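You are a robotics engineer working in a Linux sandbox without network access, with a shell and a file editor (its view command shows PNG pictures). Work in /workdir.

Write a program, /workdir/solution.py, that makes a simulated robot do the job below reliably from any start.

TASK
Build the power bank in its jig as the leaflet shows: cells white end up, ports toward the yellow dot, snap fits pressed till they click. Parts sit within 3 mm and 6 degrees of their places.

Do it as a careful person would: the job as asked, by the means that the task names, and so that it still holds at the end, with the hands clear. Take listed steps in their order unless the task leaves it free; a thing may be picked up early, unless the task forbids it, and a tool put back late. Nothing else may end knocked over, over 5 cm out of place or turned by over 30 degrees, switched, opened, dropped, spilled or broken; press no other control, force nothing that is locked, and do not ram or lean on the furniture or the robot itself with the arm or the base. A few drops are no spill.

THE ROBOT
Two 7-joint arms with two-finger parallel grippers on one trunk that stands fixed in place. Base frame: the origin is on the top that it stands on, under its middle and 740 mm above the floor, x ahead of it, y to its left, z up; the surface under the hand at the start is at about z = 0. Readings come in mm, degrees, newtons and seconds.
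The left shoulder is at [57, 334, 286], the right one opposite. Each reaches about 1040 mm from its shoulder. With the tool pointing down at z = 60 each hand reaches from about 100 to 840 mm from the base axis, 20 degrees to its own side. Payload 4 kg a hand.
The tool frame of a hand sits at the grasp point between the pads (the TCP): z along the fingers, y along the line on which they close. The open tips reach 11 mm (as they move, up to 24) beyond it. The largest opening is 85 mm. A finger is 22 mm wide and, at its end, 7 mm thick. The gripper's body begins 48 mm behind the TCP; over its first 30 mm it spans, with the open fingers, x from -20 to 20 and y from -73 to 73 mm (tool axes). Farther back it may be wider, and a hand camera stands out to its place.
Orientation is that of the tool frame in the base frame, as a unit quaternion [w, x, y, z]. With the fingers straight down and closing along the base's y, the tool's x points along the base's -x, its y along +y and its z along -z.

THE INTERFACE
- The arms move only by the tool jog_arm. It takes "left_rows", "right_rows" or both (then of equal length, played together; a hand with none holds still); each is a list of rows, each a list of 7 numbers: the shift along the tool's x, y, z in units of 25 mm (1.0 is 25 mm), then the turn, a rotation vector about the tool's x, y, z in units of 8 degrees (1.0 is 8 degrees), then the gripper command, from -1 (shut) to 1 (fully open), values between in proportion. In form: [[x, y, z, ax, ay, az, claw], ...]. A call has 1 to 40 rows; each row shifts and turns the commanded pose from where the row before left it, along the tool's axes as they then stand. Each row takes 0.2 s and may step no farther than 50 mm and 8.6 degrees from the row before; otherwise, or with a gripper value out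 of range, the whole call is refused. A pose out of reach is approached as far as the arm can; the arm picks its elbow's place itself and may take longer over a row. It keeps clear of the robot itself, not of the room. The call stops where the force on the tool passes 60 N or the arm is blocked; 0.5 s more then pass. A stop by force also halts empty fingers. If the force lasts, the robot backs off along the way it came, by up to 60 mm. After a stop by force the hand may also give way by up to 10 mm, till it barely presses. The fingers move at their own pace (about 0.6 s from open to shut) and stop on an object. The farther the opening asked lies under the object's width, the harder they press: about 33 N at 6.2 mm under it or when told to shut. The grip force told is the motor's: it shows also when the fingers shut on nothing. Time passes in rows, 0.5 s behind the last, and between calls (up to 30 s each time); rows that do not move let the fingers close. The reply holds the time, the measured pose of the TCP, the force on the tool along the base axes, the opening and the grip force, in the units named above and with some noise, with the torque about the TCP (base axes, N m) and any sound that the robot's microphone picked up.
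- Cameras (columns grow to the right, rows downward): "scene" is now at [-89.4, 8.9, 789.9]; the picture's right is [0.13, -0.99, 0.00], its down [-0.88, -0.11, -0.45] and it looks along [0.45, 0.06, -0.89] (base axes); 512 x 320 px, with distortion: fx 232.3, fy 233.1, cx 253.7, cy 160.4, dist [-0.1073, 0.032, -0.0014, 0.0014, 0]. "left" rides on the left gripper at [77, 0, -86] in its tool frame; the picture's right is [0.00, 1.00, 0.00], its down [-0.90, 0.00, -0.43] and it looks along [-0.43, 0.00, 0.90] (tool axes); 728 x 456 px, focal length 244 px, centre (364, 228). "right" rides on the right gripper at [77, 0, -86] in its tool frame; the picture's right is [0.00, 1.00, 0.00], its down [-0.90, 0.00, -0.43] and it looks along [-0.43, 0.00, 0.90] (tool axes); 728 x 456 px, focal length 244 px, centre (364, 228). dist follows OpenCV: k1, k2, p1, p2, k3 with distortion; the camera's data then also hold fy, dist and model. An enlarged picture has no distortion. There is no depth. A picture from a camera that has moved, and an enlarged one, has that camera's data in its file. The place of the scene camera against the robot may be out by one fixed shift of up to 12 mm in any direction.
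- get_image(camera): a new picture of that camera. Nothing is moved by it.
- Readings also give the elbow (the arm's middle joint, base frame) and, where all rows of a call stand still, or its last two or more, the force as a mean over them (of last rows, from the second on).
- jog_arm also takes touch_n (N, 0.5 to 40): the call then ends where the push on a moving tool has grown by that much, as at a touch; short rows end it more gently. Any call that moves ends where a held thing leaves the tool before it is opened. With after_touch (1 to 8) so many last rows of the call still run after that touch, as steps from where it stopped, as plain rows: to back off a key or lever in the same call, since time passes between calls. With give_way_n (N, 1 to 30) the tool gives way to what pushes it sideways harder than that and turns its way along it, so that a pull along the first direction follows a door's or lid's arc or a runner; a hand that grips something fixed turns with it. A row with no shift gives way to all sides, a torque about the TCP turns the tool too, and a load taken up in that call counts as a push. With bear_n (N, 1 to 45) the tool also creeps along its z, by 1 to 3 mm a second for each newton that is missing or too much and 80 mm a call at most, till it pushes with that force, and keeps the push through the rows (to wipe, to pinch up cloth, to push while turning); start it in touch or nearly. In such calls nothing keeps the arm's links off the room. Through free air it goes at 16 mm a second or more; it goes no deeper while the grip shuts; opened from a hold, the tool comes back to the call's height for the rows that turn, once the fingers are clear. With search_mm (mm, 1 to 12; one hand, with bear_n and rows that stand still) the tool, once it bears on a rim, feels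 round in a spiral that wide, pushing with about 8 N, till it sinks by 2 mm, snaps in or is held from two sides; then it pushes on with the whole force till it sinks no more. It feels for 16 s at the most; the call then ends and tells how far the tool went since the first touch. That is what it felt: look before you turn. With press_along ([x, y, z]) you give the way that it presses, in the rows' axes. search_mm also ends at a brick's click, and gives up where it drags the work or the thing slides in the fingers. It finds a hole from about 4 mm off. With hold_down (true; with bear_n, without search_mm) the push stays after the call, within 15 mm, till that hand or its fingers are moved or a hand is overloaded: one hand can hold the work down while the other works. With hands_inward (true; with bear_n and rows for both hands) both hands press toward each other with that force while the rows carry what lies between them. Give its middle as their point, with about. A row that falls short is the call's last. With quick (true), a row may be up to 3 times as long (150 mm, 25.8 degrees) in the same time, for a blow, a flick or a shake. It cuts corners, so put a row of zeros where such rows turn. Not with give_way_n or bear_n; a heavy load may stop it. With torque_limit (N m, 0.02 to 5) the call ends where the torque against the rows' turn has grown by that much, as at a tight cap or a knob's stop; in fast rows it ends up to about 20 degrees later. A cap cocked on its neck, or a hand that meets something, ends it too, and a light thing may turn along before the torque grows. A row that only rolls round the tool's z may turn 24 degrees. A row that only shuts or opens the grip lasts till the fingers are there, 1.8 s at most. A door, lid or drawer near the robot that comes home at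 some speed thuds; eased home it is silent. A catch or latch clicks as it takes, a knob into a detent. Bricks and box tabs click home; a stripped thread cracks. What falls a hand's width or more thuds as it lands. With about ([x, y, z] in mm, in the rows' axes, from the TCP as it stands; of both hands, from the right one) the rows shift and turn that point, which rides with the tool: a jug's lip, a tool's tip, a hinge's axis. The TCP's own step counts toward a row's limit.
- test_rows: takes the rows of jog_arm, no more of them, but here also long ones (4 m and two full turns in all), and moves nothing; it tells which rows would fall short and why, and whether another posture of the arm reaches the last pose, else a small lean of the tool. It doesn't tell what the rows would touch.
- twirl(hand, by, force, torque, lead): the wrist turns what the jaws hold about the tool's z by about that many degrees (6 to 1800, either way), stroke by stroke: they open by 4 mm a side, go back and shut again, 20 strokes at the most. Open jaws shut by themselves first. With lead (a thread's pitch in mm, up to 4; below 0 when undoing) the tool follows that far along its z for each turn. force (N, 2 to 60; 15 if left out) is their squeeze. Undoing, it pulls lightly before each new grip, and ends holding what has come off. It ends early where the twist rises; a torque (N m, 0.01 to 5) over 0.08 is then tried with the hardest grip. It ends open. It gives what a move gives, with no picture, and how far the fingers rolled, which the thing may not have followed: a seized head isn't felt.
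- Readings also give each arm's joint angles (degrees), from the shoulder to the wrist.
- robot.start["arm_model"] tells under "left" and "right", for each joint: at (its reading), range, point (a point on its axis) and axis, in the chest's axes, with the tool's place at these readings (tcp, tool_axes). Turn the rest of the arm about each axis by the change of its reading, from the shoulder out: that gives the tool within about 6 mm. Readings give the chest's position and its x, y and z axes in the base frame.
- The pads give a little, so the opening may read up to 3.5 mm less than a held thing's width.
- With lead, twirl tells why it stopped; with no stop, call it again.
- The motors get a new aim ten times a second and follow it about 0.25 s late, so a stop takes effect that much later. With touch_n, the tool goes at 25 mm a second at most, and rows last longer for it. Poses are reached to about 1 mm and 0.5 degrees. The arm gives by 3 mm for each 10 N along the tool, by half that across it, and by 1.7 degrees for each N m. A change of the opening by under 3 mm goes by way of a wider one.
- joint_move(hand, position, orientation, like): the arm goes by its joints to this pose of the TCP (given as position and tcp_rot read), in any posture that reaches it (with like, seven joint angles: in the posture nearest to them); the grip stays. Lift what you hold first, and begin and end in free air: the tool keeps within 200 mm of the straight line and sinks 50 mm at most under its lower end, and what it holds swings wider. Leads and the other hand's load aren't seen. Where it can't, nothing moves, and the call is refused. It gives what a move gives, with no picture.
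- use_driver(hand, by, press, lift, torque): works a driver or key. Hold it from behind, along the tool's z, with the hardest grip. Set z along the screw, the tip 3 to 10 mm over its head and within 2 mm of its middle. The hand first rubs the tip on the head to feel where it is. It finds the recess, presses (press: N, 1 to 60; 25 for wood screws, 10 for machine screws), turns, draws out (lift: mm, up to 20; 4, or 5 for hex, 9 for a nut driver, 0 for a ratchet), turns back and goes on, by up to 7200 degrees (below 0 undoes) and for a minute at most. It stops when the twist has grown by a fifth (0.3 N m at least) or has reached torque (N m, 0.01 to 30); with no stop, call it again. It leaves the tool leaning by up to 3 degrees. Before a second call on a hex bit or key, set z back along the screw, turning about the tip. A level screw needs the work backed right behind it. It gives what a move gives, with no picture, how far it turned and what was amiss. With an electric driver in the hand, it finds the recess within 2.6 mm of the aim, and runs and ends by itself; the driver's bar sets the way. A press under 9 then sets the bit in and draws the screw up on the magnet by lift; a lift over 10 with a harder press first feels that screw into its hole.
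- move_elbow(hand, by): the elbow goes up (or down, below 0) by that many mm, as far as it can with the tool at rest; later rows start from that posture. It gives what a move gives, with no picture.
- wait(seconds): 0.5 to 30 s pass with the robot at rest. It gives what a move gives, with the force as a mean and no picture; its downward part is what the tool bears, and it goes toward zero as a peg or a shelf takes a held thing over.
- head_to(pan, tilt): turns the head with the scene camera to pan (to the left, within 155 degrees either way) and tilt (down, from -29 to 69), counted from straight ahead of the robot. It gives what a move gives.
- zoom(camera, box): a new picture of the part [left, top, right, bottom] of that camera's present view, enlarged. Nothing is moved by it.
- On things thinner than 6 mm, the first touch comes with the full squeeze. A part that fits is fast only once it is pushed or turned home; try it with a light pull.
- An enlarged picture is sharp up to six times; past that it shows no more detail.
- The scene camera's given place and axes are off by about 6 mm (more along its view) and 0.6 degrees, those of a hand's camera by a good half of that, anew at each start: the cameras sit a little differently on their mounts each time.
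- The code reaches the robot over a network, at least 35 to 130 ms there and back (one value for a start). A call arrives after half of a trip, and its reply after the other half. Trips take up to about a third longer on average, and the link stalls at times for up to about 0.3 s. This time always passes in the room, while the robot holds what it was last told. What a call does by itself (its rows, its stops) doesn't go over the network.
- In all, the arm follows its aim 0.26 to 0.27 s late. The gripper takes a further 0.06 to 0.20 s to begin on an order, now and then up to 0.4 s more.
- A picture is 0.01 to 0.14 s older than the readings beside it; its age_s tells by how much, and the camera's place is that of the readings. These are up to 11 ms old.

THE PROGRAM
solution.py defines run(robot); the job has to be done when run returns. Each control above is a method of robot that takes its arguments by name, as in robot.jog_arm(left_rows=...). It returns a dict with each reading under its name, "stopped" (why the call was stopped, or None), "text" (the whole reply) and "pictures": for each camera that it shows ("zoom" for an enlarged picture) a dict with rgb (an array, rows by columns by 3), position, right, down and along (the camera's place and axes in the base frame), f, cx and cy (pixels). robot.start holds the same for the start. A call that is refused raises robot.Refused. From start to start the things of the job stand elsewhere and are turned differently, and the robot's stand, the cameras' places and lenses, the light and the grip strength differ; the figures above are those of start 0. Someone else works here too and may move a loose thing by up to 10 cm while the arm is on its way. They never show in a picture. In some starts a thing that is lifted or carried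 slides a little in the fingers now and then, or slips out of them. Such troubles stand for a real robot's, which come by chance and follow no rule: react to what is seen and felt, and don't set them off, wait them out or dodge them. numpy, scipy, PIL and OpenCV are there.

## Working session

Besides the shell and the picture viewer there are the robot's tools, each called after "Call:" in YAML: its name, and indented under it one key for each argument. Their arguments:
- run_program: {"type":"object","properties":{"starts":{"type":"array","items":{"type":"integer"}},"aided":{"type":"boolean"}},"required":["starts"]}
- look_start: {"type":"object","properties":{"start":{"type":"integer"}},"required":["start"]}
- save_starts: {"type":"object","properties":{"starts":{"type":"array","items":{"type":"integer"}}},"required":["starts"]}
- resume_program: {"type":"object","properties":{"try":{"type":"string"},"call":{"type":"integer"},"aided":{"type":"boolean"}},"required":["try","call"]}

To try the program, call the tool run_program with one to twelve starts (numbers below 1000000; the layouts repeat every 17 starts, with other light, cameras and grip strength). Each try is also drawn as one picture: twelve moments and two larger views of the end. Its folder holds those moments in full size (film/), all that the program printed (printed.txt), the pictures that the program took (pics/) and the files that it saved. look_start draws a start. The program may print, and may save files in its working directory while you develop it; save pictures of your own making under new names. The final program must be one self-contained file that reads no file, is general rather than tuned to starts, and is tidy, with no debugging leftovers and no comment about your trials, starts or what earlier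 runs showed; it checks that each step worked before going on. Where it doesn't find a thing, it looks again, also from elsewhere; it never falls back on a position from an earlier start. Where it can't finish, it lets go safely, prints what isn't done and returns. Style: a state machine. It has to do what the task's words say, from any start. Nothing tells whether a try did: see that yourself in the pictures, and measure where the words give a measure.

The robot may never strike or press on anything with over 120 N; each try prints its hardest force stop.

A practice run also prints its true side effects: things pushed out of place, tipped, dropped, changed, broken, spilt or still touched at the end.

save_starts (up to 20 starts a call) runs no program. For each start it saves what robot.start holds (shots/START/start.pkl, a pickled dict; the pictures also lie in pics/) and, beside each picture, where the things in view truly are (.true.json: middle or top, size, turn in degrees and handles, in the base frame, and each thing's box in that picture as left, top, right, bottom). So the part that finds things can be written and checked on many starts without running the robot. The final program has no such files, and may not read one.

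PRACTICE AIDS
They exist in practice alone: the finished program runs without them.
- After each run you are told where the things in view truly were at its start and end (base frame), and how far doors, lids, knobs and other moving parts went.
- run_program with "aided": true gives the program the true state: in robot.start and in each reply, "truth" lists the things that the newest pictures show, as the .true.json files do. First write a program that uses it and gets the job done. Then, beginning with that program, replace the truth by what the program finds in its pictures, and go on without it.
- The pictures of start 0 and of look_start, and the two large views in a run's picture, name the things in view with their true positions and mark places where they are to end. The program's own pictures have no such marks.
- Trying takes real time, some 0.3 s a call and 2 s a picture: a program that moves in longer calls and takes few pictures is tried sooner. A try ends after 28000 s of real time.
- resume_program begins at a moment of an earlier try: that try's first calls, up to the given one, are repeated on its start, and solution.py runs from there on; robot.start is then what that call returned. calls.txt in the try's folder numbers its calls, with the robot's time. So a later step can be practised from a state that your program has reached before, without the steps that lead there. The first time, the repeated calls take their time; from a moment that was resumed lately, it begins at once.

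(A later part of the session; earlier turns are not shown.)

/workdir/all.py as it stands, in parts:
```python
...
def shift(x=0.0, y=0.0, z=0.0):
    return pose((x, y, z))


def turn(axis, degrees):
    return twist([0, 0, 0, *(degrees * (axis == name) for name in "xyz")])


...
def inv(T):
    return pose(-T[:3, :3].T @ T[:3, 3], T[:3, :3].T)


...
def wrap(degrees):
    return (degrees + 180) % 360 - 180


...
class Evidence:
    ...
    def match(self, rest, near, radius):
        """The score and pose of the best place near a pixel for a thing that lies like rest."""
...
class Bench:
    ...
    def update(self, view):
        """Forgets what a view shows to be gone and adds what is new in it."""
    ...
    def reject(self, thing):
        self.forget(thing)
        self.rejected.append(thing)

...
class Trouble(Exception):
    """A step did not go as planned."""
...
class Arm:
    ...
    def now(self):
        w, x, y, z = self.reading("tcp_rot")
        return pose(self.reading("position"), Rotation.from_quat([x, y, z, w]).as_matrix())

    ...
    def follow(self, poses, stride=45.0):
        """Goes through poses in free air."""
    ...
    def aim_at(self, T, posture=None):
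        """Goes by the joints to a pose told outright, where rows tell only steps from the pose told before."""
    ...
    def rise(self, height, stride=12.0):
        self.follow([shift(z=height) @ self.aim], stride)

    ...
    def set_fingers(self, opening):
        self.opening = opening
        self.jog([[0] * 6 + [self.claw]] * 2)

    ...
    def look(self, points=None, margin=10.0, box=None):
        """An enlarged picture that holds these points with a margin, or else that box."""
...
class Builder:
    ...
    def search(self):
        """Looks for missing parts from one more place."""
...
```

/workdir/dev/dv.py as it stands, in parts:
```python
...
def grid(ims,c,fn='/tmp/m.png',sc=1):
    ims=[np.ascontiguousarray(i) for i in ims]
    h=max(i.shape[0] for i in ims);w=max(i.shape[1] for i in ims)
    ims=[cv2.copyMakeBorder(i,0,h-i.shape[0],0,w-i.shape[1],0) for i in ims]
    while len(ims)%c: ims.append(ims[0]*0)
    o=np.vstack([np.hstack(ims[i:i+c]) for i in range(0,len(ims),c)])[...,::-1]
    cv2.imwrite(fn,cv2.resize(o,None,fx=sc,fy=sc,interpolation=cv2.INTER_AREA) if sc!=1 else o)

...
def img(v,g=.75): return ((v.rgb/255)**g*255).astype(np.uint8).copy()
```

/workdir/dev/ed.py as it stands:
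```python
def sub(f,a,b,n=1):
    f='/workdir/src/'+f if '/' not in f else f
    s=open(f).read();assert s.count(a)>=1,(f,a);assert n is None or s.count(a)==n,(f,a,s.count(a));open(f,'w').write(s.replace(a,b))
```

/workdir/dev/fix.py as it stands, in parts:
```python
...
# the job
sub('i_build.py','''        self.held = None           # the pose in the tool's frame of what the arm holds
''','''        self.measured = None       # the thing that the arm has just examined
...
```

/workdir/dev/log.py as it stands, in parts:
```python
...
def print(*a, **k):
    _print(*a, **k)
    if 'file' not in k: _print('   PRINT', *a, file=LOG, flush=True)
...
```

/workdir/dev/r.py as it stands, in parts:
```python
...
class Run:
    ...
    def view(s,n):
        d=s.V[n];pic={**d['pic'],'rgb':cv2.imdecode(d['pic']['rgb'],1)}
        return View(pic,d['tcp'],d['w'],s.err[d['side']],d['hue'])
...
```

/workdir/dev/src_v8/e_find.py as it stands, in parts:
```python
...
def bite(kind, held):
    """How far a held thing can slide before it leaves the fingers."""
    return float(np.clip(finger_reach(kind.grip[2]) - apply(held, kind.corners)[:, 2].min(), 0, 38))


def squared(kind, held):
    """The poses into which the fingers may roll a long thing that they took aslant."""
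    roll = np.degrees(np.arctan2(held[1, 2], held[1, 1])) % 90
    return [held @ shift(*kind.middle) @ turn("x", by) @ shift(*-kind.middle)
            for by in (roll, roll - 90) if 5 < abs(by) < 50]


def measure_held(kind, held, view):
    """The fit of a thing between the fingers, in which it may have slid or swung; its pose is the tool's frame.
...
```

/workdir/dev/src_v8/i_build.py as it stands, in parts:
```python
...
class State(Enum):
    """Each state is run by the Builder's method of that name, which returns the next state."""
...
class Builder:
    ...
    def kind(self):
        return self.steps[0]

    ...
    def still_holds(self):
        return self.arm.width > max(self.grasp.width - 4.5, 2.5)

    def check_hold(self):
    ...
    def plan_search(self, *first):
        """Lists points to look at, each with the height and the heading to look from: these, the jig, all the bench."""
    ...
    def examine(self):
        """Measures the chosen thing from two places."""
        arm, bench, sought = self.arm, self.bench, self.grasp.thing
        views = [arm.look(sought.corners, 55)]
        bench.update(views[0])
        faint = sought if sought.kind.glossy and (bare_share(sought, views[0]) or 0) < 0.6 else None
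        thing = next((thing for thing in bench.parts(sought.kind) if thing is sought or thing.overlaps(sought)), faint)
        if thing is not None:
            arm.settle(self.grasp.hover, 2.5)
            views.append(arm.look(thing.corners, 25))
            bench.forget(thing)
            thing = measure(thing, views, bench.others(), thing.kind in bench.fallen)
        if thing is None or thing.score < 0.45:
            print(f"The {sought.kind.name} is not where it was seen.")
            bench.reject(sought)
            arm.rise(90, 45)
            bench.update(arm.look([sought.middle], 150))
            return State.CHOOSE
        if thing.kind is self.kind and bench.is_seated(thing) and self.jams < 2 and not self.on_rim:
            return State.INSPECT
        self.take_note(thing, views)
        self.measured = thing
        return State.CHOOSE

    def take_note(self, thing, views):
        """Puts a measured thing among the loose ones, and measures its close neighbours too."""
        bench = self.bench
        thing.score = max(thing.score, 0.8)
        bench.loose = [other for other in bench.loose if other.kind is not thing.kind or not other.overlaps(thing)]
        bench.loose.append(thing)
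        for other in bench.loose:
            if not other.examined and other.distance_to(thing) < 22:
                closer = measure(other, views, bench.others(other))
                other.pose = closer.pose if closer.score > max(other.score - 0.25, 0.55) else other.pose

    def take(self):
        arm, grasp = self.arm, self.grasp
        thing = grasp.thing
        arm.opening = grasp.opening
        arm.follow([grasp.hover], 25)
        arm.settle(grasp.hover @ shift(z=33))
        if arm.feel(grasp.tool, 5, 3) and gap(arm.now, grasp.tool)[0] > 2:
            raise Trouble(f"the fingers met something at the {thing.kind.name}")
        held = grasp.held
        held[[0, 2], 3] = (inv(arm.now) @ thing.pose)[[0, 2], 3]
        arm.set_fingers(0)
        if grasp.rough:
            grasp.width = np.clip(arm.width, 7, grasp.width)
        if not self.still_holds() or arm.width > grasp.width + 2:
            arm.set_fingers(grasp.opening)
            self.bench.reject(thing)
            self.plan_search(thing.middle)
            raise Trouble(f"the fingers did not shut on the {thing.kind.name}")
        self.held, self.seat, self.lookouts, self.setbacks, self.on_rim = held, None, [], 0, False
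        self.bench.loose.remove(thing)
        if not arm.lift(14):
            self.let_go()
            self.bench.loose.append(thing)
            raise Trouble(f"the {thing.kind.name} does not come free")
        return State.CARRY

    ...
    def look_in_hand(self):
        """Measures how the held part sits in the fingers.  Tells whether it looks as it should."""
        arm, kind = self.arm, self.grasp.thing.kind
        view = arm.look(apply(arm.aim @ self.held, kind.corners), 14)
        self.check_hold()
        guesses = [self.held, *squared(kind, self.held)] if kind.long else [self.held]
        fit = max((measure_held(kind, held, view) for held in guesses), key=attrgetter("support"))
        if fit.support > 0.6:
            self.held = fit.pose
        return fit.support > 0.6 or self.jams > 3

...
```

```bash
cd /workdir; sed -n 175,350p src/e_find.py; cd dev; cat > x1.py <<'E'
from r import *
R=Run('035_start126')
grid([img(R.view(n)) for n in (78,79,81,82)],2,'/tmp/m.png',.8)
E
timeout 100 python3 x1.py
```

```text
    return found


def bare_share(thing, view):
    """The share of a thing's outline where the view shows the bare ground; None if it is not in view."""
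    if view.shows(thing.surface[::3], ())[0].mean() < 0.35:
        return None
    inside = view.covered(thing.kind.solids, thing.pose) & ~view.hand_mask
    return (inside & view.mask(*GROUND)).sum() / max(inside.sum(), 1)


def find_jig(view):
    """The jig's rough pose in a view as a thing, or None."""
    evidence = Evidence(JIG, view, ~view.mask(*JIG.colours, *GROUND, "black") | view.hand_mask)
    x, y, z, colours = JIG.spots[0]
    near_dot = [(x + dx, y + dy, z) for dx, dy in product(around(6, 2), repeat=2)]
    found = []
    for _, middle, radius in patches(view.mask("slate") & ~view.hand_mask, view, 10, (1500, 20000),
                                     lambda place: np.linalg.norm(place) < 900)[:5]:
        score, T = evidence.match(UPRIGHT, middle, 1.5 * radius)
        for T in (T, reversed_pose(JIG, T)):
            if score > 0.7 and view.shows(apply(T, near_dot), colours)[1].mean() > 0.1:
                found.append(Thing(JIG, T, score))
    return max(found, key=attrgetter("score"), default=None)


def find_leaflet(views, jig):
    """The leaflet that stands behind the jig, by the pale margin along its foot and sides."""
    easel = LEAFLET.solids[0]
    along, heights = np.linspace(-0.47, 0.47, 16) * easel.width, np.linspace(10, 110, 8)

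    def border(inset):
        foot = [(easel.lean * inset, y, inset) if inset > 0 else (inset, y, 0) for y in along]
        return np.array(foot + [(easel.lean * z, side * (easel.width / 2 - inset), z)
                                for z in heights for side in (1, -1)])

    best, score = shift(*jig[:2, 3] + (180, 0)), 0.0
    for steps in ((around(100, 5), around(150, 10), around(8, 2)), (around(6, 2), around(10, 2), around(2, 0.5))):
        poses = spread(best, [(x, y, 0, 0, 0, yaw) for x, y, yaw in product(*steps)], best)
        seen, right = 20.0, 0.0
        for points, colours in ((border(5), PALE), (border(-6), GROUND)):
            world = np.einsum("kij,nj->kni", poses[:, :3, :3], points) + poses[:, None, :3, 3]
            for view in views:
                counts = np.sum(view.shows(world, colours), 2)
                seen, right = seen + counts[0], right + counts[1]
        best, score = poses[(right / seen).argmax()], (right / seen).max()
    return Thing(LEAFLET, best, score)


# ------------------------------------------------------------------ measuring from close by

def measure(thing, views, others, fallen=False):
    """The thing with its pose as views from two places show it.  One that has fallen may lie on another."""
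    near = [other for other in others if other.kind not in (LEAFLET, PILLAR) and thing.distance_to(other) < 80]
    guesses, eye = [thing], views[0].eye
    for level in {round(other.top) for other in near if fallen and other.top < 30 and thing.distance_to(other) < 3}:
        if level > thing.level + 4:
            rise = (eye - thing.middle) * (level - thing.level) / (eye - thing.middle)[2]
            guesses.append(replace(thing, pose=shift(*rise) @ thing.pose))
    return max((measure_on_level(guess, views, near, fallen) for guess in guesses),
               key=lambda found: found.score - 0.1 * (found.level > thing.level + 4))


def measure_on_level(thing, views, near, fallen):
    """Measures a thing that lies about as high as was thought, any way up."""
    kind = thing.kind
    views = sorted(views, key=lambda view: -round(thing.hidden_share(view.eye, near) * 3))
    view = views[-1]
    cover = [(other.kind.solids, other.pose) for other in near if other.top > thing.top + 3 or kind is CELL]
    propped = kind not in FIXTURES and any(thing.distance_to(other) < 3 for other in near)
    masking = [other for other in near if other.top > thing.top + 3 or other.kind in FIXTURES
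               or other.top > thing.level + 3 and kind.resembles(other.kind)]
    evidence = Evidence(kind, view, claims([other for other in masking if other.score > 0.7], view))

    def fitted(guess):
        fit = fit_resting(kind, guess, views, cover, propped)
        found = Thing(kind, fit.pose, examined=True)
        spots = max(spot_share(kind, fit.pose, view) for view in views)
        found.score = (fit.support + evidence.rate(found)) / 2 * (0.5 + 0.5 * spots)
        if fallen and not kind.small:
            found.score += 0.3 * (hole_support(kind, fit.pose, views, cover) - 0.6)
        return found

    def merit(found):
        as_known = thing.examined and not thing.upright and found.pose[:3, 2] @ thing.pose[:3, 2] > 0.7
        return found.score + (0.05 * kind.small if fallen or kind is STOPPER else 0.2) * found.upright + 0.15 * as_known

    found = [fitted(thing.pose)]
    for tilt in (UPRIGHT, *kind.tumbled):
        _, T = evidence.match(resting(kind, tilt, thing.level), view.project(thing.middle),
                              (16 if fallen else 10) / view.scale_at(thing.middle))
        two_ways = kind.symmetry == 360 or not kind.long and abs(T[2, 2]) < 0.9
        found += [fitted(T) for T in (T, reversed_pose(kind, T))[:1 + two_ways]]
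        if two_ways and kind.small and fallen:
            found.append(fitted(fit_any_heading(kind, T, views, cover)))
        best = max(found, key=merit)
        if best.upright and not fallen and best.score > (0.8 if kind is STOPPER else 0.65):
            break
    return best


def fit_any_heading(kind, T, views, cover):
    """The pose near T, turned any way about the vertical, that the edges bear out best."""
    middle, fits = shift(*apply(T, kind.middle)), []
    for yaw in range(0, 360, 15):
        poses = spread(T, [(x, y, 0, 0, 0, yaw) for x, y in product(around(5, 1), repeat=2)], middle)
        merit = sum(scan_edges(kind, poses, view, 0.6, cover) for view in views)
        fits += [fit_edges(kind, guess, views, (3, 3, 0, 0, 0, 4), cover=cover) for guess in poses[[0, merit.argmax()]]]
    return max(fits, key=attrgetter("support")).pose


def fit_resting(kind, T, views, cover, propped):
    """Fits a thing that lies on the mat or, if another is near enough to prop it, higher up or aslant."""
    def heights(T):
        return apply(T, kind.corners)[:, 2]

    spin = 4 if kind.symmetry or abs(T[2, 2]) < 0.9 else 0
    slope = 12 if kind.long else 24 if kind is CELL and spin else 0
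    frame = flat(*apply(T, kind.middle), heading(kind.lengthwise(T)))
    sight = apply(inv(frame), views[-1].eye)
    rises = [rise for rise in around(24, 1.5) if heights(T).min() + rise > -3]
    steps = [(*(sight * rise / sight[2] + (along, 0, 0)), 0, pitch, 0) for rise, along, pitch
             in product(rises, around(min(slope, 4), 2), around(slope, 2))]
    poses = spread(T, steps, frame)
    merit = sum(scan_edges(kind, poses, view, 0.7, cover) for view in views)
    aloft = fit_edges(kind, poses[merit.argmax()], views, (3, 3, 3, 4 * kind.long, slope / 3, spin), cover=cover)

    up = np.round(T[2, :3]) if abs(T[2, :3]).max() > 0.95 else T[2, :3]
    tilt = Rotation.align_vectors([0, 0, 1], T[:3, :3] @ up)[0].as_rotvec(degrees=True)
    level = spread(T, [(0, 0, 0, *tilt)], shift(*frame[:3, 3]))[0]
    level = spread(level, [(*sight * -heights(level).min() / sight[2], 0, 0, 0)], frame)[0]
    on_mat = fit_edges(kind, level, views, (3, 3, 0, 0, 0, spin), cover=cover)
    raised = heights(aloft.pose).mean() - heights(on_mat.pose).mean() > 1.5
    return aloft if raised and aloft.support > on_mat.support + (0 if propped else 0.25) else on_mat


def shows_seated(thing, view, built):
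    """Whether a view shows a thing just where it should be among the built ones, the right way up."""
    cover = [(other.kind.solids, other.pose) for other in built]
    fit = fit_edges(thing.kind, thing.pose, [view], (1.5, 1.5, 0, 0, 0, 0), cover=cover)
    return fit.support > 0.85 and gap(fit.pose, thing.pose)[0] < 2.5 and spot_share(thing.kind, fit.pose, view) > 0.75


def bite(kind, held):
    """How far a held thing can slide before it leaves the fingers."""
    return float(np.clip(finger_reach(kind.grip[2]) - apply(held, kind.corners)[:, 2].min(), 0, 38))


def squared(kind, held):
    """The poses into which the fingers may roll a long thing that they took aslant."""
    roll = np.degrees(np.arctan2(held[1, 2], held[1, 1])) % 90
    return [held @ shift(*kind.middle) @ turn("x", by) @ shift(*-kind.middle)
            for by in (roll, roll - 90) if 5 < abs(by) < 50]


def measure_held(kind, held, view):
    """The fit of a thing between the fingers, in which it may have slid or swung; its pose is the tool's frame.

    A small thing shows too little of its distance to tell a slide from a shift across, so it is given one or the other.
    """
    pads, start = view.tool @ shift(z=16), view.tool @ held
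    big, spin = not kind.small, 0.5 if kind.symmetry else 0
    best = fit_edges(kind, start, [view], (1.5, 0.5, 1.5 * big, 0, 2 * big, spin), pads)
    merit = best.support + 0.06 - 0.06 * kind.small * max(gap(start, best.pose)[0] - 1.2, 0)
    slides = sorted(np.arange(-30 if big else -8, bite(kind, held)), key=abs)
    for across, swings in ((around(2 * big, 1), [0]), (around(12 * big, 1.5), around(15, 2.5))):
        poses = spread(start, [(x, 0, z, 0, swing, 0) for x, z, swing in product(across, slides, swings)], pads)
        for k in np.argsort(-scan_edges(kind, poses, view, 0.6))[:6:3]:
            slid = fit_edges(kind, poses[k], [view], (1.5 * big, 0.5, 1.5, 0, 2, spin), pads)
            moved = inv(pads) @ slid.pose @ inv(start) @ pads
            value = slid.support - 0.012 * abs(rotvec(moved)[1]) - 0.008 * abs(moved[0, 3])
            if value > merit:
                best, merit = slid, value
    return Fit(inv(view.tool) @ best.pose, best.support, best.count)
```

View /tmp/m.png

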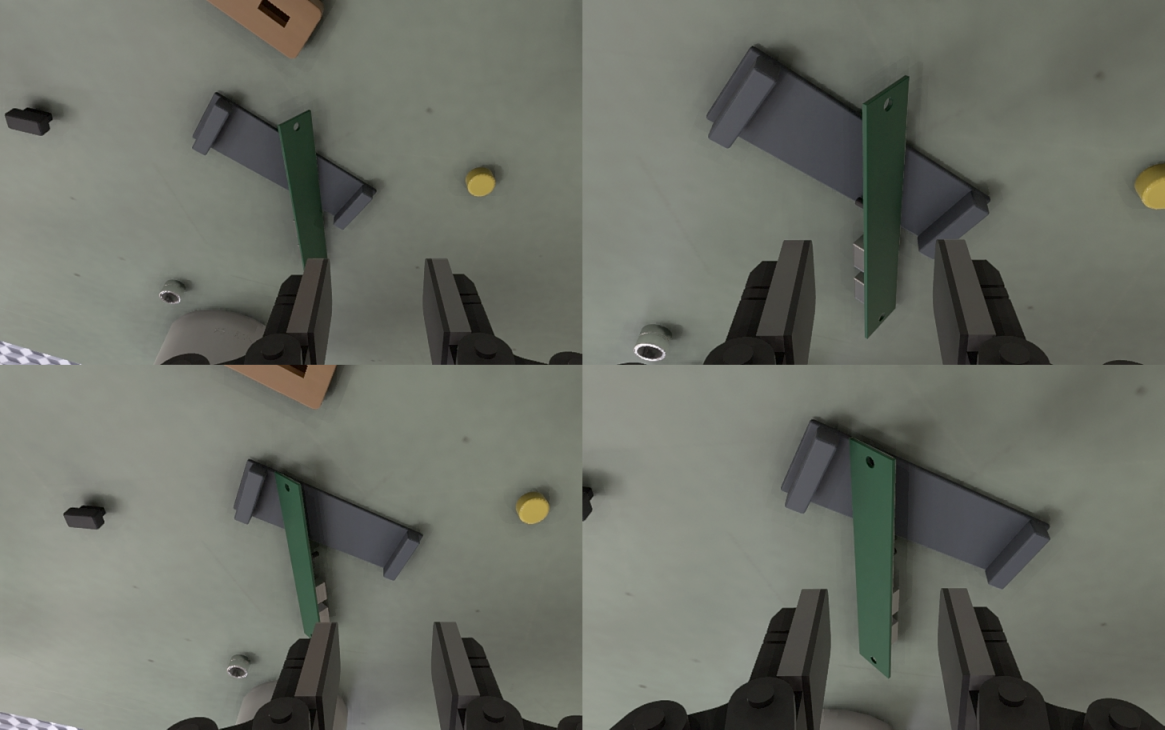

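```bash
cd /workdir; python3 - <<'E'
import re,glob,numpy as np
for f in sorted(glob.glob('/workdir/runs/0[23]*/log.txt')):
    L=open(f).read().split('\n')
    for i,l in enumerate(L):
        m=re.match(r'   grasp \w+ (torch lens|button|dust stopper|torch reflector) \[([^\]]*)\].* tilt 0.0 .*tool \[([^\]]*)\] yaw \S+ lean (\S+)',l)
        if m and L[i+1].startswith('TAKE'):
            p,t=np.array(m[2].split(),float),np.array(m[3].split(),float);off=np.linalg.norm((p-t)[:2])
            if off>4 and abs(float(m[4]))<5:
                s=[x for x in L[i+2:i+9] if '#' in x];k=next((k for k,x in enumerate(s) if "'touch_n': 5" in x),None)
                if k is not None: print(f[14:27],m[1],'off %.1f plan z %.1f'%(off,t[2]),[re.search(r'\[[^\]]*\] w \S+',x)[0] for x in s[k:k+2]])
E
grep -n "view 1[67]$" runs/035_start127/log.txt; cd dev; cat > x1.py <<'E'
from r import *
R=Run('035_start127')
grid([img(R.view(n)) for n in (16,17)],2,'/tmp/m.png',.9)
E
timeout 100 python3 x1.py
```

```text
021_start42/l torch lens off 7.0 plan z 29.2 ['[429.4  24.1  28.9] w 28.1', '[429.5  24.1  29.2] w 16.1']
021_start46/l button off 7.0 plan z 29.2 ['[199.4  15.   29.1] w 24.3', '[199.4  15.   29.2] w 11.6']
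021_start47/l dust stopper off 7.0 plan z 31.3 ['[438.7 109.2  31.6] w 30.9', '[438.7 109.2  31.4] w 18.3']
021_start49/l button off 7.1 plan z 29.2 ['[ 559.2 -226.1   29.8] w 24.2', '[ 559.1 -226.1   29.9] w 12.1']
025_start68/l button off 7.0 plan z 29.2 ['[ 315.8 -357.6   29. ] w 24.4', '[ 315.7 -357.6   29. ] w 11.9']
025_start75/l button off 7.0 plan z 29.2 ['[ 376.3 -195.3   29. ] w 24.3', '[ 376.4 -195.2   28.9] w 11.9']
026_start87/l dust stopper off 7.0 plan z 34.2 ['[ 203.8 -117.3   34.6] w 28.2', '[ 203.7 -117.2   34.5] w 16.0']
026_start90/l torch lens off 7.0 plan z 29.2 ['[455.2 -16.4  28.9] w 27.9', '[455.2 -16.6  28.7] w 16.0']
026_start90/l dust stopper off 7.0 plan z 31.4 ['[501.1  40.3  30.8] w 21.2', '[501.1  40.2  30.6] w 8.9']
028_start100/ dust stopper off 7.0 plan z 31.4 ['[397.2 160.8  29.9] w 20.8', '[397.3 160.8  30. ] w 9.0']
028_start100/ button off 7.0 plan z 29.2 ['[ 559.6 -227.    29.5] w 24.8', '[ 559.7 -227.    29.4] w 12.0']
028_start107/ torch lens off 7.1 plan z 29.2 ['[454.5 -15.9  29.4] w 28.0', '[454.5 -15.9  29.5] w 16.2']
028_start107/ dust stopper off 7.0 plan z 31.4 ['[487.1  41.1  30.8] w 20.6', '[487.2  41.3  31.1] w 9.3']
029_start108/ dust stopper off 7.0 plan z 31.4 ['[ 330.3 -162.3   31.4] w 24.6', '[ 330.  -162.4   31.6] w 9.2']
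029_start109/ button off 7.0 plan z 29.2 ['[ 377.2 -196.    29.5] w 24.3', '[ 377.2 -196.    29.7] w 12.3']
029_start110/ torch lens off 7.0 plan z 29.2 ['[429.1  25.7  29. ] w 28.2', '[429.   25.7  29.3] w 15.8']
029_start115/ dust stopper off 7.0 plan z 33.9 ['[436.1 103.7  33.7] w 21.2', '[436.1 103.7  33.7] w 9.1']
033_start109/ button off 7.0 plan z 29.2 ['[ 376.5 -195.1   29. ] w 24.6', '[ 376.4 -195.2   29. ] w 12.1']
033_start115/ dust stopper off 7.0 plan z 33.9 ['[436.4 103.7  33.2] w 21.3', '[436.4 103.6  34.4] w 9.1']
034_start117/ dust stopper off 7.0 plan z 31.4 ['[397.4 162.2  31.2] w 21.5', '[397.4 162.1  31.2] w 9.2']
034_start132/ dust stopper off 7.0 plan z 33.9 ['[435.7 102.9  32.9] w 20.9', '[435.7 102.8  33.1] w 9.1']
035_start121/ dust stopper off 7.0 plan z 34.2 ['[ 205.9 -115.4   35.1] w 27.8', '[ 205.9 -115.4   35. ] w 16.0']
035_start124/ torch lens off 7.0 plan z 29.2 ['[455.4 -16.3  29.3] w 28.1', '[455.3 -16.2  29.4] w 16.1']
035_start124/ dust stopper off 7.0 plan z 31.4 ['[487.5  40.8  31.6] w 20.9', '[487.1  40.9  31.4] w 9.3']
035_start125/ dust stopper off 7.0 plan z 31.4 ['[ 329.  -164.8   30.8] w 20.7', '[ 329.1 -164.7   31. ] w 9.0']
035_start127/ torch lens off 7.0 plan z 29.2 ['[428.8  24.9  30. ] w 28.2', '[429.2  25.3  32.8] w 0.0']
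035_start134/ dust stopper off 7.0 plan z 31.4 ['[398.1 161.8  31.6] w 21.6', '[398.1 161.8  31.4] w 9.3']
035_start134/ button off 7.1 plan z 29.2 ['[ 559.4 -226.8   28.7] w 24.0', '[ 559.4 -226.8   28.7] w 12.1']
114:     view 16
117:     view 17
```

View /tmp/m.png

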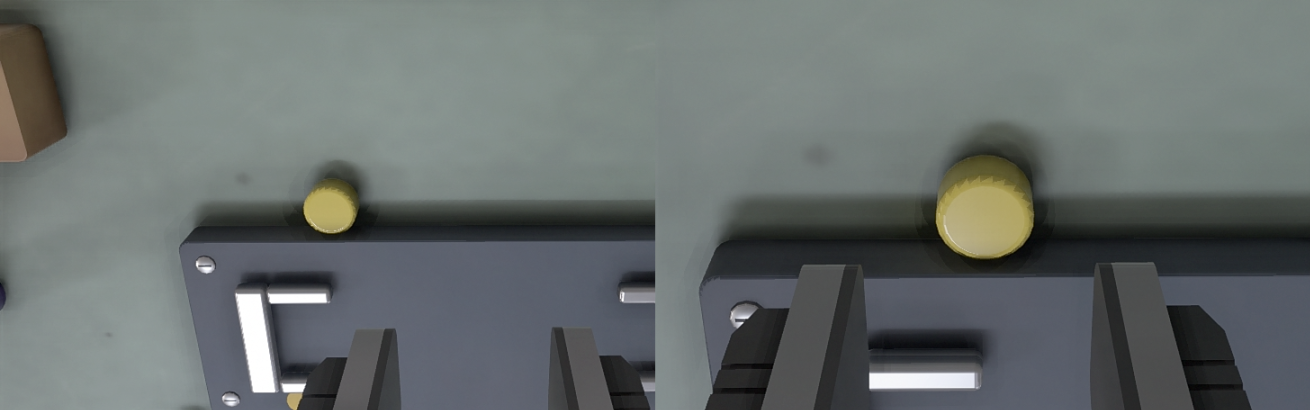

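```bash
cd /workdir/dev; python3 - <<'E'
from ed import sub
sub('e_find.py','''def squared(kind, held):
    """The poses into which the fingers may roll a long thing that they took aslant."""
    roll = np.degrees(np.arctan2(held[1, 2], held[1, 1])) % 90
    return [held @ shift(*kind.middle) @ turn("x", by) @ shift(*-kind.middle)
            for by in (roll, roll - 90) if 5 < abs(by) < 50]
''','''def squared(kind, held, width):
    """The pose into which fingers that have shut to a width roll a long thing that they took aslant."""
    on_side = abs(held[1, 2]) > 0.8 or width < kind.size[1] - 3.5
    roll = np.degrees(np.arctan2(held[1, 2], held[1, 1])) + 90 * on_side
    T = held @ shift(*kind.middle) @ turn("x", wrap(2 * roll) / 2) @ shift(*-kind.middle)
    return shift(y=-T[1, 2] * width / 2 - T[1, 3]) @ T      # on its side, its underside lies against a pad
''')
sub('i_build.py','''        guesses = [self.held, *squared(kind, self.held)] if kind.long else [self.held]
        fit = max((measure_held(kind, held, view) for held in guesses), key=attrgetter("support"))
''','''        fit = measure_held(kind, self.held, view)
''')
sub('i_build.py','''        return self.arm.width > max(self.grasp.width - 4.5, 2.5)
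''','''        return self.arm.width > max(self.grasp.width - 4.5, 0.8)
''')
sub('i_build.py','''            print(f"The {sought.kind.name} is not where it was seen.")
            bench.reject(sought)
            arm.rise(90, 45)
            bench.update(arm.look([sought.middle], 150))
            return State.CHOOSE
''','''            print(f"The {sought.kind.name} is not where it was seen.")
            return self.look_again(sought)
''')
sub('i_build.py','''    def take_note(self, thing, views):''','''    def look_again(self, thing):
        """Gives up a sighting, and looks round its place from higher up."""
        self.bench.reject(thing)
        self.arm.rise(90, 45)
        self.bench.update(self.arm.look([thing.middle], 150))
        return State.CHOOSE

    def take_note(self, thing, views):''')
sub('i_build.py','''        held = grasp.held
        held[[0, 2], 3] = (inv(arm.now) @ thing.pose)[[0, 2], 3]
        arm.set_fingers(0)
        if grasp.rough:
            grasp.width = np.clip(arm.width, 7, grasp.width)
        if not self.still_holds() or arm.width > grasp.width + 2:
            arm.set_fingers(grasp.opening)
            self.bench.reject(thing)
            self.plan_search(thing.middle)
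            raise Trouble(f"the fingers did not shut on the {thing.kind.name}")
''','''        held = grasp.held
        if bite(thing.kind, held) < 6 and arm.now[2, 3] > arm.aim[2, 3] + 0.4:
            arm.aim_at(arm.aim)
        held[[0, 2], 3] = (inv(arm.now) @ thing.pose)[[0, 2], 3]
        arm.set_fingers(0)
        if grasp.rough:
            grasp.width = min(arm.width, grasp.width)
            held = squared(thing.kind, held, arm.width) if thing.kind.long else held
        if not self.still_holds() or arm.width > grasp.width + 2:
            print(f"The fingers did not shut on the {thing.kind.name}.")
            arm.set_fingers(grasp.opening)
            arm.follow([grasp.hover], 12)
            self.plan_search(thing.middle)
            return self.look_again(thing)
''')
E
grep -n "rough\|still_holds\|grasp.width" ../src/*.py | cut -c1-170; grep -h -B3 -A8 "^HAND_OVER" ../runs/0[23]*/log.txt | grep "HAND_OVER\|touch_n': 8\|held case" | cut -c1-130 | head -50
```

```text
../src/b_view.py:56:        """Where the rays through pixels meet the level z."""
../src/e_find.py:10:    """The thing turned half round about the vertical through its middle."""
../src/e_find.py:187:    """The jig's rough pose in a view as a thing, or None."""
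../src/f_bench.py:18:    """Points all through boxes, 10 mm apart at most."""
../src/g_arm.py:101:        """Whether the arm can go through these poses without unwinding a joint."""
../src/g_arm.py:177:        """Goes through poses in free air."""
../src/h_plan.py:18:    rough: bool = False        # whether the thing may turn or shift as the fingers shut
../src/h_plan.py:184:        for opening in (grasp.width + 12, grasp.width + 6):
../src/h_plan.py:187:            rooms.append((min(room, 7) - 2.5 * (opening < grasp.width + 10), room, opening))
../src/h_plan.py:196:            seat = self.seat_for(arm, thing.kind, grasp.held, grasp.width)
../src/h_plan.py:247:                 if room_for(tool, hand_boxes(grasp.width + 12), obstacles) > 12)
../src/i_build.py:106:    def still_holds(self):
../src/i_build.py:107:        return self.arm.width > max(self.grasp.width - 4.5, 0.8)
../src/i_build.py:110:        if not self.still_holds():
../src/i_build.py:290:        if grasp.rough:
../src/i_build.py:291:            grasp.width = min(arm.width, grasp.width)
../src/i_build.py:293:        if not self.still_holds() or arm.width > grasp.width + 2:
../src/i_build.py:312:        self.seat = None if grasp.detours else self.planner.seat_for(arm, kind, self.held, grasp.width)
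../src/i_build.py:325:        fits = self.planner.seat_for(arm, kind, self.held, grasp.width) is not None
../src/i_build.py:391:        self.arm.set_fingers(self.grasp.width + 9)
../src/i_build.py:405:            return arm.now[2, 3] - tool[2, 3] > by and self.still_holds() and "snap" not in self.sounds[heard:]
../src/i_build.py:523:        lost = held is not None and not self.still_holds()
../src/i_build.py:546:        if self.held is not None and self.still_holds():
     #160 358.2 r jog_a n=3 {'touch_n': 8} [ 513.  -289.5   37.8] w 27.5 F [-0.8 -0.6 -1. ]   
HAND_OVER bottom cap@17 t=358 real=719 cpu=126
   held case 20 bottom cap moved [ 0.14 -0.12  1.84] [ 0.   -0.62 -0.02] support 0.89 n 102 1.4s
     #131 267.0 l jog_a n=3 {'touch_n': 8} [198.2 -35.8  38.2] w 28.1 F [ 0.8  0.4 -0.5]   
HAND_OVER top cap@11 t=267 real=430 cpu=105
   held case 17 top cap moved [ 0.42  0.37 -1.32] [-0.   -0.36 -0.21] support 0.58 n 264 2.6s
     #172 348.7 r jog_a n=3 {'touch_n': 8} [215.2   5.6  38.1] w 27.7 F [-0.6  0.4  0.1]   
HAND_OVER top cap@11 t=349 real=577 cpu=132
   PRINT HAND_OVER: stopped in row 16 (right hand): the arm was blocked (upper arm on something outside); the commanded pose is no
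     #177 358.0 r jog_a n=5 {'touch_n': 8} [401.5 -12.3 194.8] w 27.7 F [0.3 0.7 0.1]   
HAND_OVER top cap@11 t=358 real=592 cpu=132
   PRINT HAND_OVER: stopped in row 3 (right hand): the arm was blocked; the commanded pose is now the measured one
     #182 362.2 r jog_a n=4 {'touch_n': 8} [400.4  -9.7 213.1] w 27.7 F [-0.4  0.   0.9]  stopped in row 4 (right hand): the arm w
HAND_OVER top cap@11 t=362 real=600 cpu=133
   PRINT HAND_OVER: stopped in row 3 (right hand): the arm was blocked (upper arm on something outside); the commanded pose is now
HAND_OVER top cap@11 t=365 real=604 cpu=133
   PRINT HAND_OVER: stopped in row 3 (right hand): the arm was blocked (upper arm on something outside); the commanded pose is now
HAND_OVER top cap@11 t=367 real=608 cpu=133
   PRINT HAND_OVER: stopped in row 3 (right hand): the arm was blocked (upper arm on something outside); the commanded pose is now
HAND_OVER top cap@11 t=370 real=612 cpu=134
   PRINT HAND_OVER: stopped in row 3 (right hand): the arm was blocked; the commanded pose is now the measured one
HAND_OVER top cap@11 t=373 real=616 cpu=134
   PRINT HAND_OVER: stopped in row 3 (right hand): the arm was blocked; the commanded pose is now the measured one
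HAND_OVER top cap@11 t=375 real=620 cpu=134
   PRINT HAND_OVER: stopped in row 3 (right hand): the arm was blocked; the commanded pose is now the measured one
HAND_OVER top cap@11 t=379 real=625 cpu=134
   PRINT HAND_OVER: stopped in row 4 (right hand): the arm was blocked (upper arm on something outside); the commanded pose is now
HAND_OVER top cap@11 t=382 real=630 cpu=135
   PRINT HAND_OVER: stopped in row 3 (right hand): the arm was blocked; the commanded pose is now the measured one
HAND_OVER top cap@11 t=384 real=635 cpu=135
   PRINT HAND_OVER: stopped in row 3 (right hand): the arm was blocked; the commanded pose is now the measured one
HAND_OVER top cap@11 t=387 real=641 cpu=135
   PRINT HAND_OVER: stopped in row 3 (right hand): the arm was blocked (upper arm on something outside); the commanded pose is now
HAND_OVER top cap@11 t=390 real=646 cpu=136
   PRINT HAND_OVER: stopped in row 3 (right hand): the arm was blocked; the commanded pose is now the measured one
HAND_OVER top cap@11 t=392 real=650 cpu=136
   PRINT HAND_OVER: stopped in row 3 (right hand): the arm was blocked (upper arm on something outside); the commanded pose is now
HAND_OVER top cap@11 t=395 real=655 cpu=136
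   PRINT HAND_OVER: stopped in row 3 (right hand): the arm was blocked (upper arm on something outside); the commanded pose is now
HAND_OVER top cap@11 t=397 real=660 cpu=136
   PRINT HAND_OVER: stopped in row 3 (right hand): the arm was blocked (upper arm on something outside); the commanded pose is now
HAND_OVER top cap@11 t=400 real=664 cpu=137
   PRINT HAND_OVER: stopped in row 3 (right hand): the arm was blocked (upper arm on something outside); the commanded pose is now
HAND_OVER top cap@11 t=403 real=669 cpu=137
   PRINT HAND_OVER: stopped in row 3 (right hand): the arm was blocked (upper arm on something outside); the commanded pose is now
HAND_OVER top cap@11 t=405 real=675 cpu=137
   PRINT HAND_OVER: stopped in row 3 (right hand): the arm was blocked; the commanded pose is now the measured one
HAND_OVER top cap@11 t=408 real=680 cpu=138
   PRINT HAND_OVER: stopped in row 3 (right hand): the arm was blocked (upper arm on something outside); the commanded pose is now
HAND_OVER top cap@11 t=411 real=685 cpu=138
```

```bash
cd /workdir; ls; ls src dev; wc -l src/*; diff -r src dev/src_v8
```

```text
__pycache__
all.py
dev
pics
runs
shots
solution.py
src
start0
dev:
a.py
bias.py
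build.sh
cal0.pkl
cal1.pkl
cal1.py
cal10.pkl
cal11.pkl
cal13.pkl
cal14.pkl
cal15.pkl
cal16.pkl
cal2.pkl
cal3.pkl
cal4.pkl
cal5.pkl
cal6.pkl
cal7.pkl
cal8.pkl
cal9.pkl
close_black_cell_holder.pkl
close_bottom_cap.pkl
close_button.pkl
close_charge_board.pkl
close_dust_stopper.pkl
close_red_cell_holder.pkl
close_sleeve.pkl
close_top_cap.pkl
close_torch_lens.pkl
close_torch_reflector.pkl
collect.py
data.py
dims.py
drop.py
dry.py
dv.py
e1.py
e2.py
e3.py
e4.py
e5.py
e6.py
e7.py
ed.py
ex1.py
exp.py
exp1.py
exp2.py
fix.py
fix0.py
found0.pkl
found1.pkl
found10.pkl
found11.pkl
found13.pkl
found14.pkl
found15.pkl
found16.pkl
found2.pkl
found3.pkl
found4.pkl
found5.pkl
found6.pkl
found7.pkl
found8.pkl
found9.pkl
h.py
kin.py
lay.pkl
layouts.py
lg.sh
lib0.py
lib1.py
log.py
m.py
mech.py
mk.py
mont.py
p.py
plan.py
plans.py
pst.py
px.pkl
px.py
r.py
sim.py
src_v1
src_v2
src_v3
src_v4
src_v5
src_v6
src_v7
src_v8
t.py
tr.py
u.py
v.py
x.py
x0.py
x1.py

src:
a_head.py
b_view.py
c_models.py
d_fit.py
e_find.py
f_bench.py
g_arm.py
h_plan.py
i_build.py
   102 src/a_head.py
   143 src/b_view.py
   309 src/c_models.py
   150 src/d_fit.py
   351 src/e_find.py
   220 src/f_bench.py
   289 src/g_arm.py
   318 src/h_plan.py
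   559 src/i_build.py
  2441 total
diff -r src/e_find.py dev/src_v8/e_find.py
323,328c323,327
< def squared(kind, held, width):
<     """The pose into which fingers that have shut to a width roll a long thing that they took aslant."""
<     on_side = abs(held[1, 2]) > 0.8 or width < kind.size[1] - 3.5
<     roll = np.degrees(np.arctan2(held[1, 2], held[1, 1])) + 90 * on_side
<     T = held @ shift(*kind.middle) @ turn("x", wrap(2 * roll) / 2) @ shift(*-kind.middle)
<     return shift(y=-T[1, 2] * width / 2 - T[1, 3]) @ T      # on its side, its underside lies against a pad
---
> def squared(kind, held):
>     """The poses into which the fingers may roll a long thing that they took aslant."""
>     roll = np.degrees(np.arctan2(held[1, 2], held[1, 1])) % 90
>     return [held @ shift(*kind.middle) @ turn("x", by) @ shift(*-kind.middle)
>             for by in (roll, roll - 90) if 5 < abs(by) < 50]
diff -r src/i_build.py dev/src_v8/i_build.py
107c107
<         return self.arm.width > max(self.grasp.width - 4.5, 0.8)
---
>         return self.arm.width > max(self.grasp.width - 4.5, 2.5)
252c252,255
<             return self.look_again(sought)
---
>             bench.reject(sought)
>             arm.rise(90, 45)
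>             bench.update(arm.look([sought.middle], 150))
>             return State.CHOOSE
259,265d261
<     def look_again(self, thing):
<         """Gives up a sighting, and looks round its place from higher up."""
<         self.bench.reject(thing)
<         self.arm.rise(90, 45)
<         self.bench.update(self.arm.look([thing.middle], 150))
<         return State.CHOOSE
< 
286,287d281
<         if bite(thing.kind, held) < 6 and arm.now[2, 3] > arm.aim[2, 3] + 0.4:
<             arm.aim_at(arm.aim)
291,292c285
<             grasp.width = min(arm.width, grasp.width)
<             held = squared(thing.kind, held, arm.width) if thing.kind.long else held
---
>             grasp.width = np.clip(arm.width, 7, grasp.width)
294d286
<             print(f"The fingers did not shut on the {thing.kind.name}.")
296c288
<             arm.follow([grasp.hover], 12)
---
>             self.bench.reject(thing)
298c290
<             return self.look_again(thing)
---
>             raise Trouble(f"the fingers did not shut on the {thing.kind.name}")
333c325,326
<         fit = measure_held(kind, self.held, view)
---
>         guesses = [self.held, *squared(kind, self.held)] if kind.long else [self.held]
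>         fit = max((measure_held(kind, held, view) for held in guesses), key=attrgetter("support"))
```

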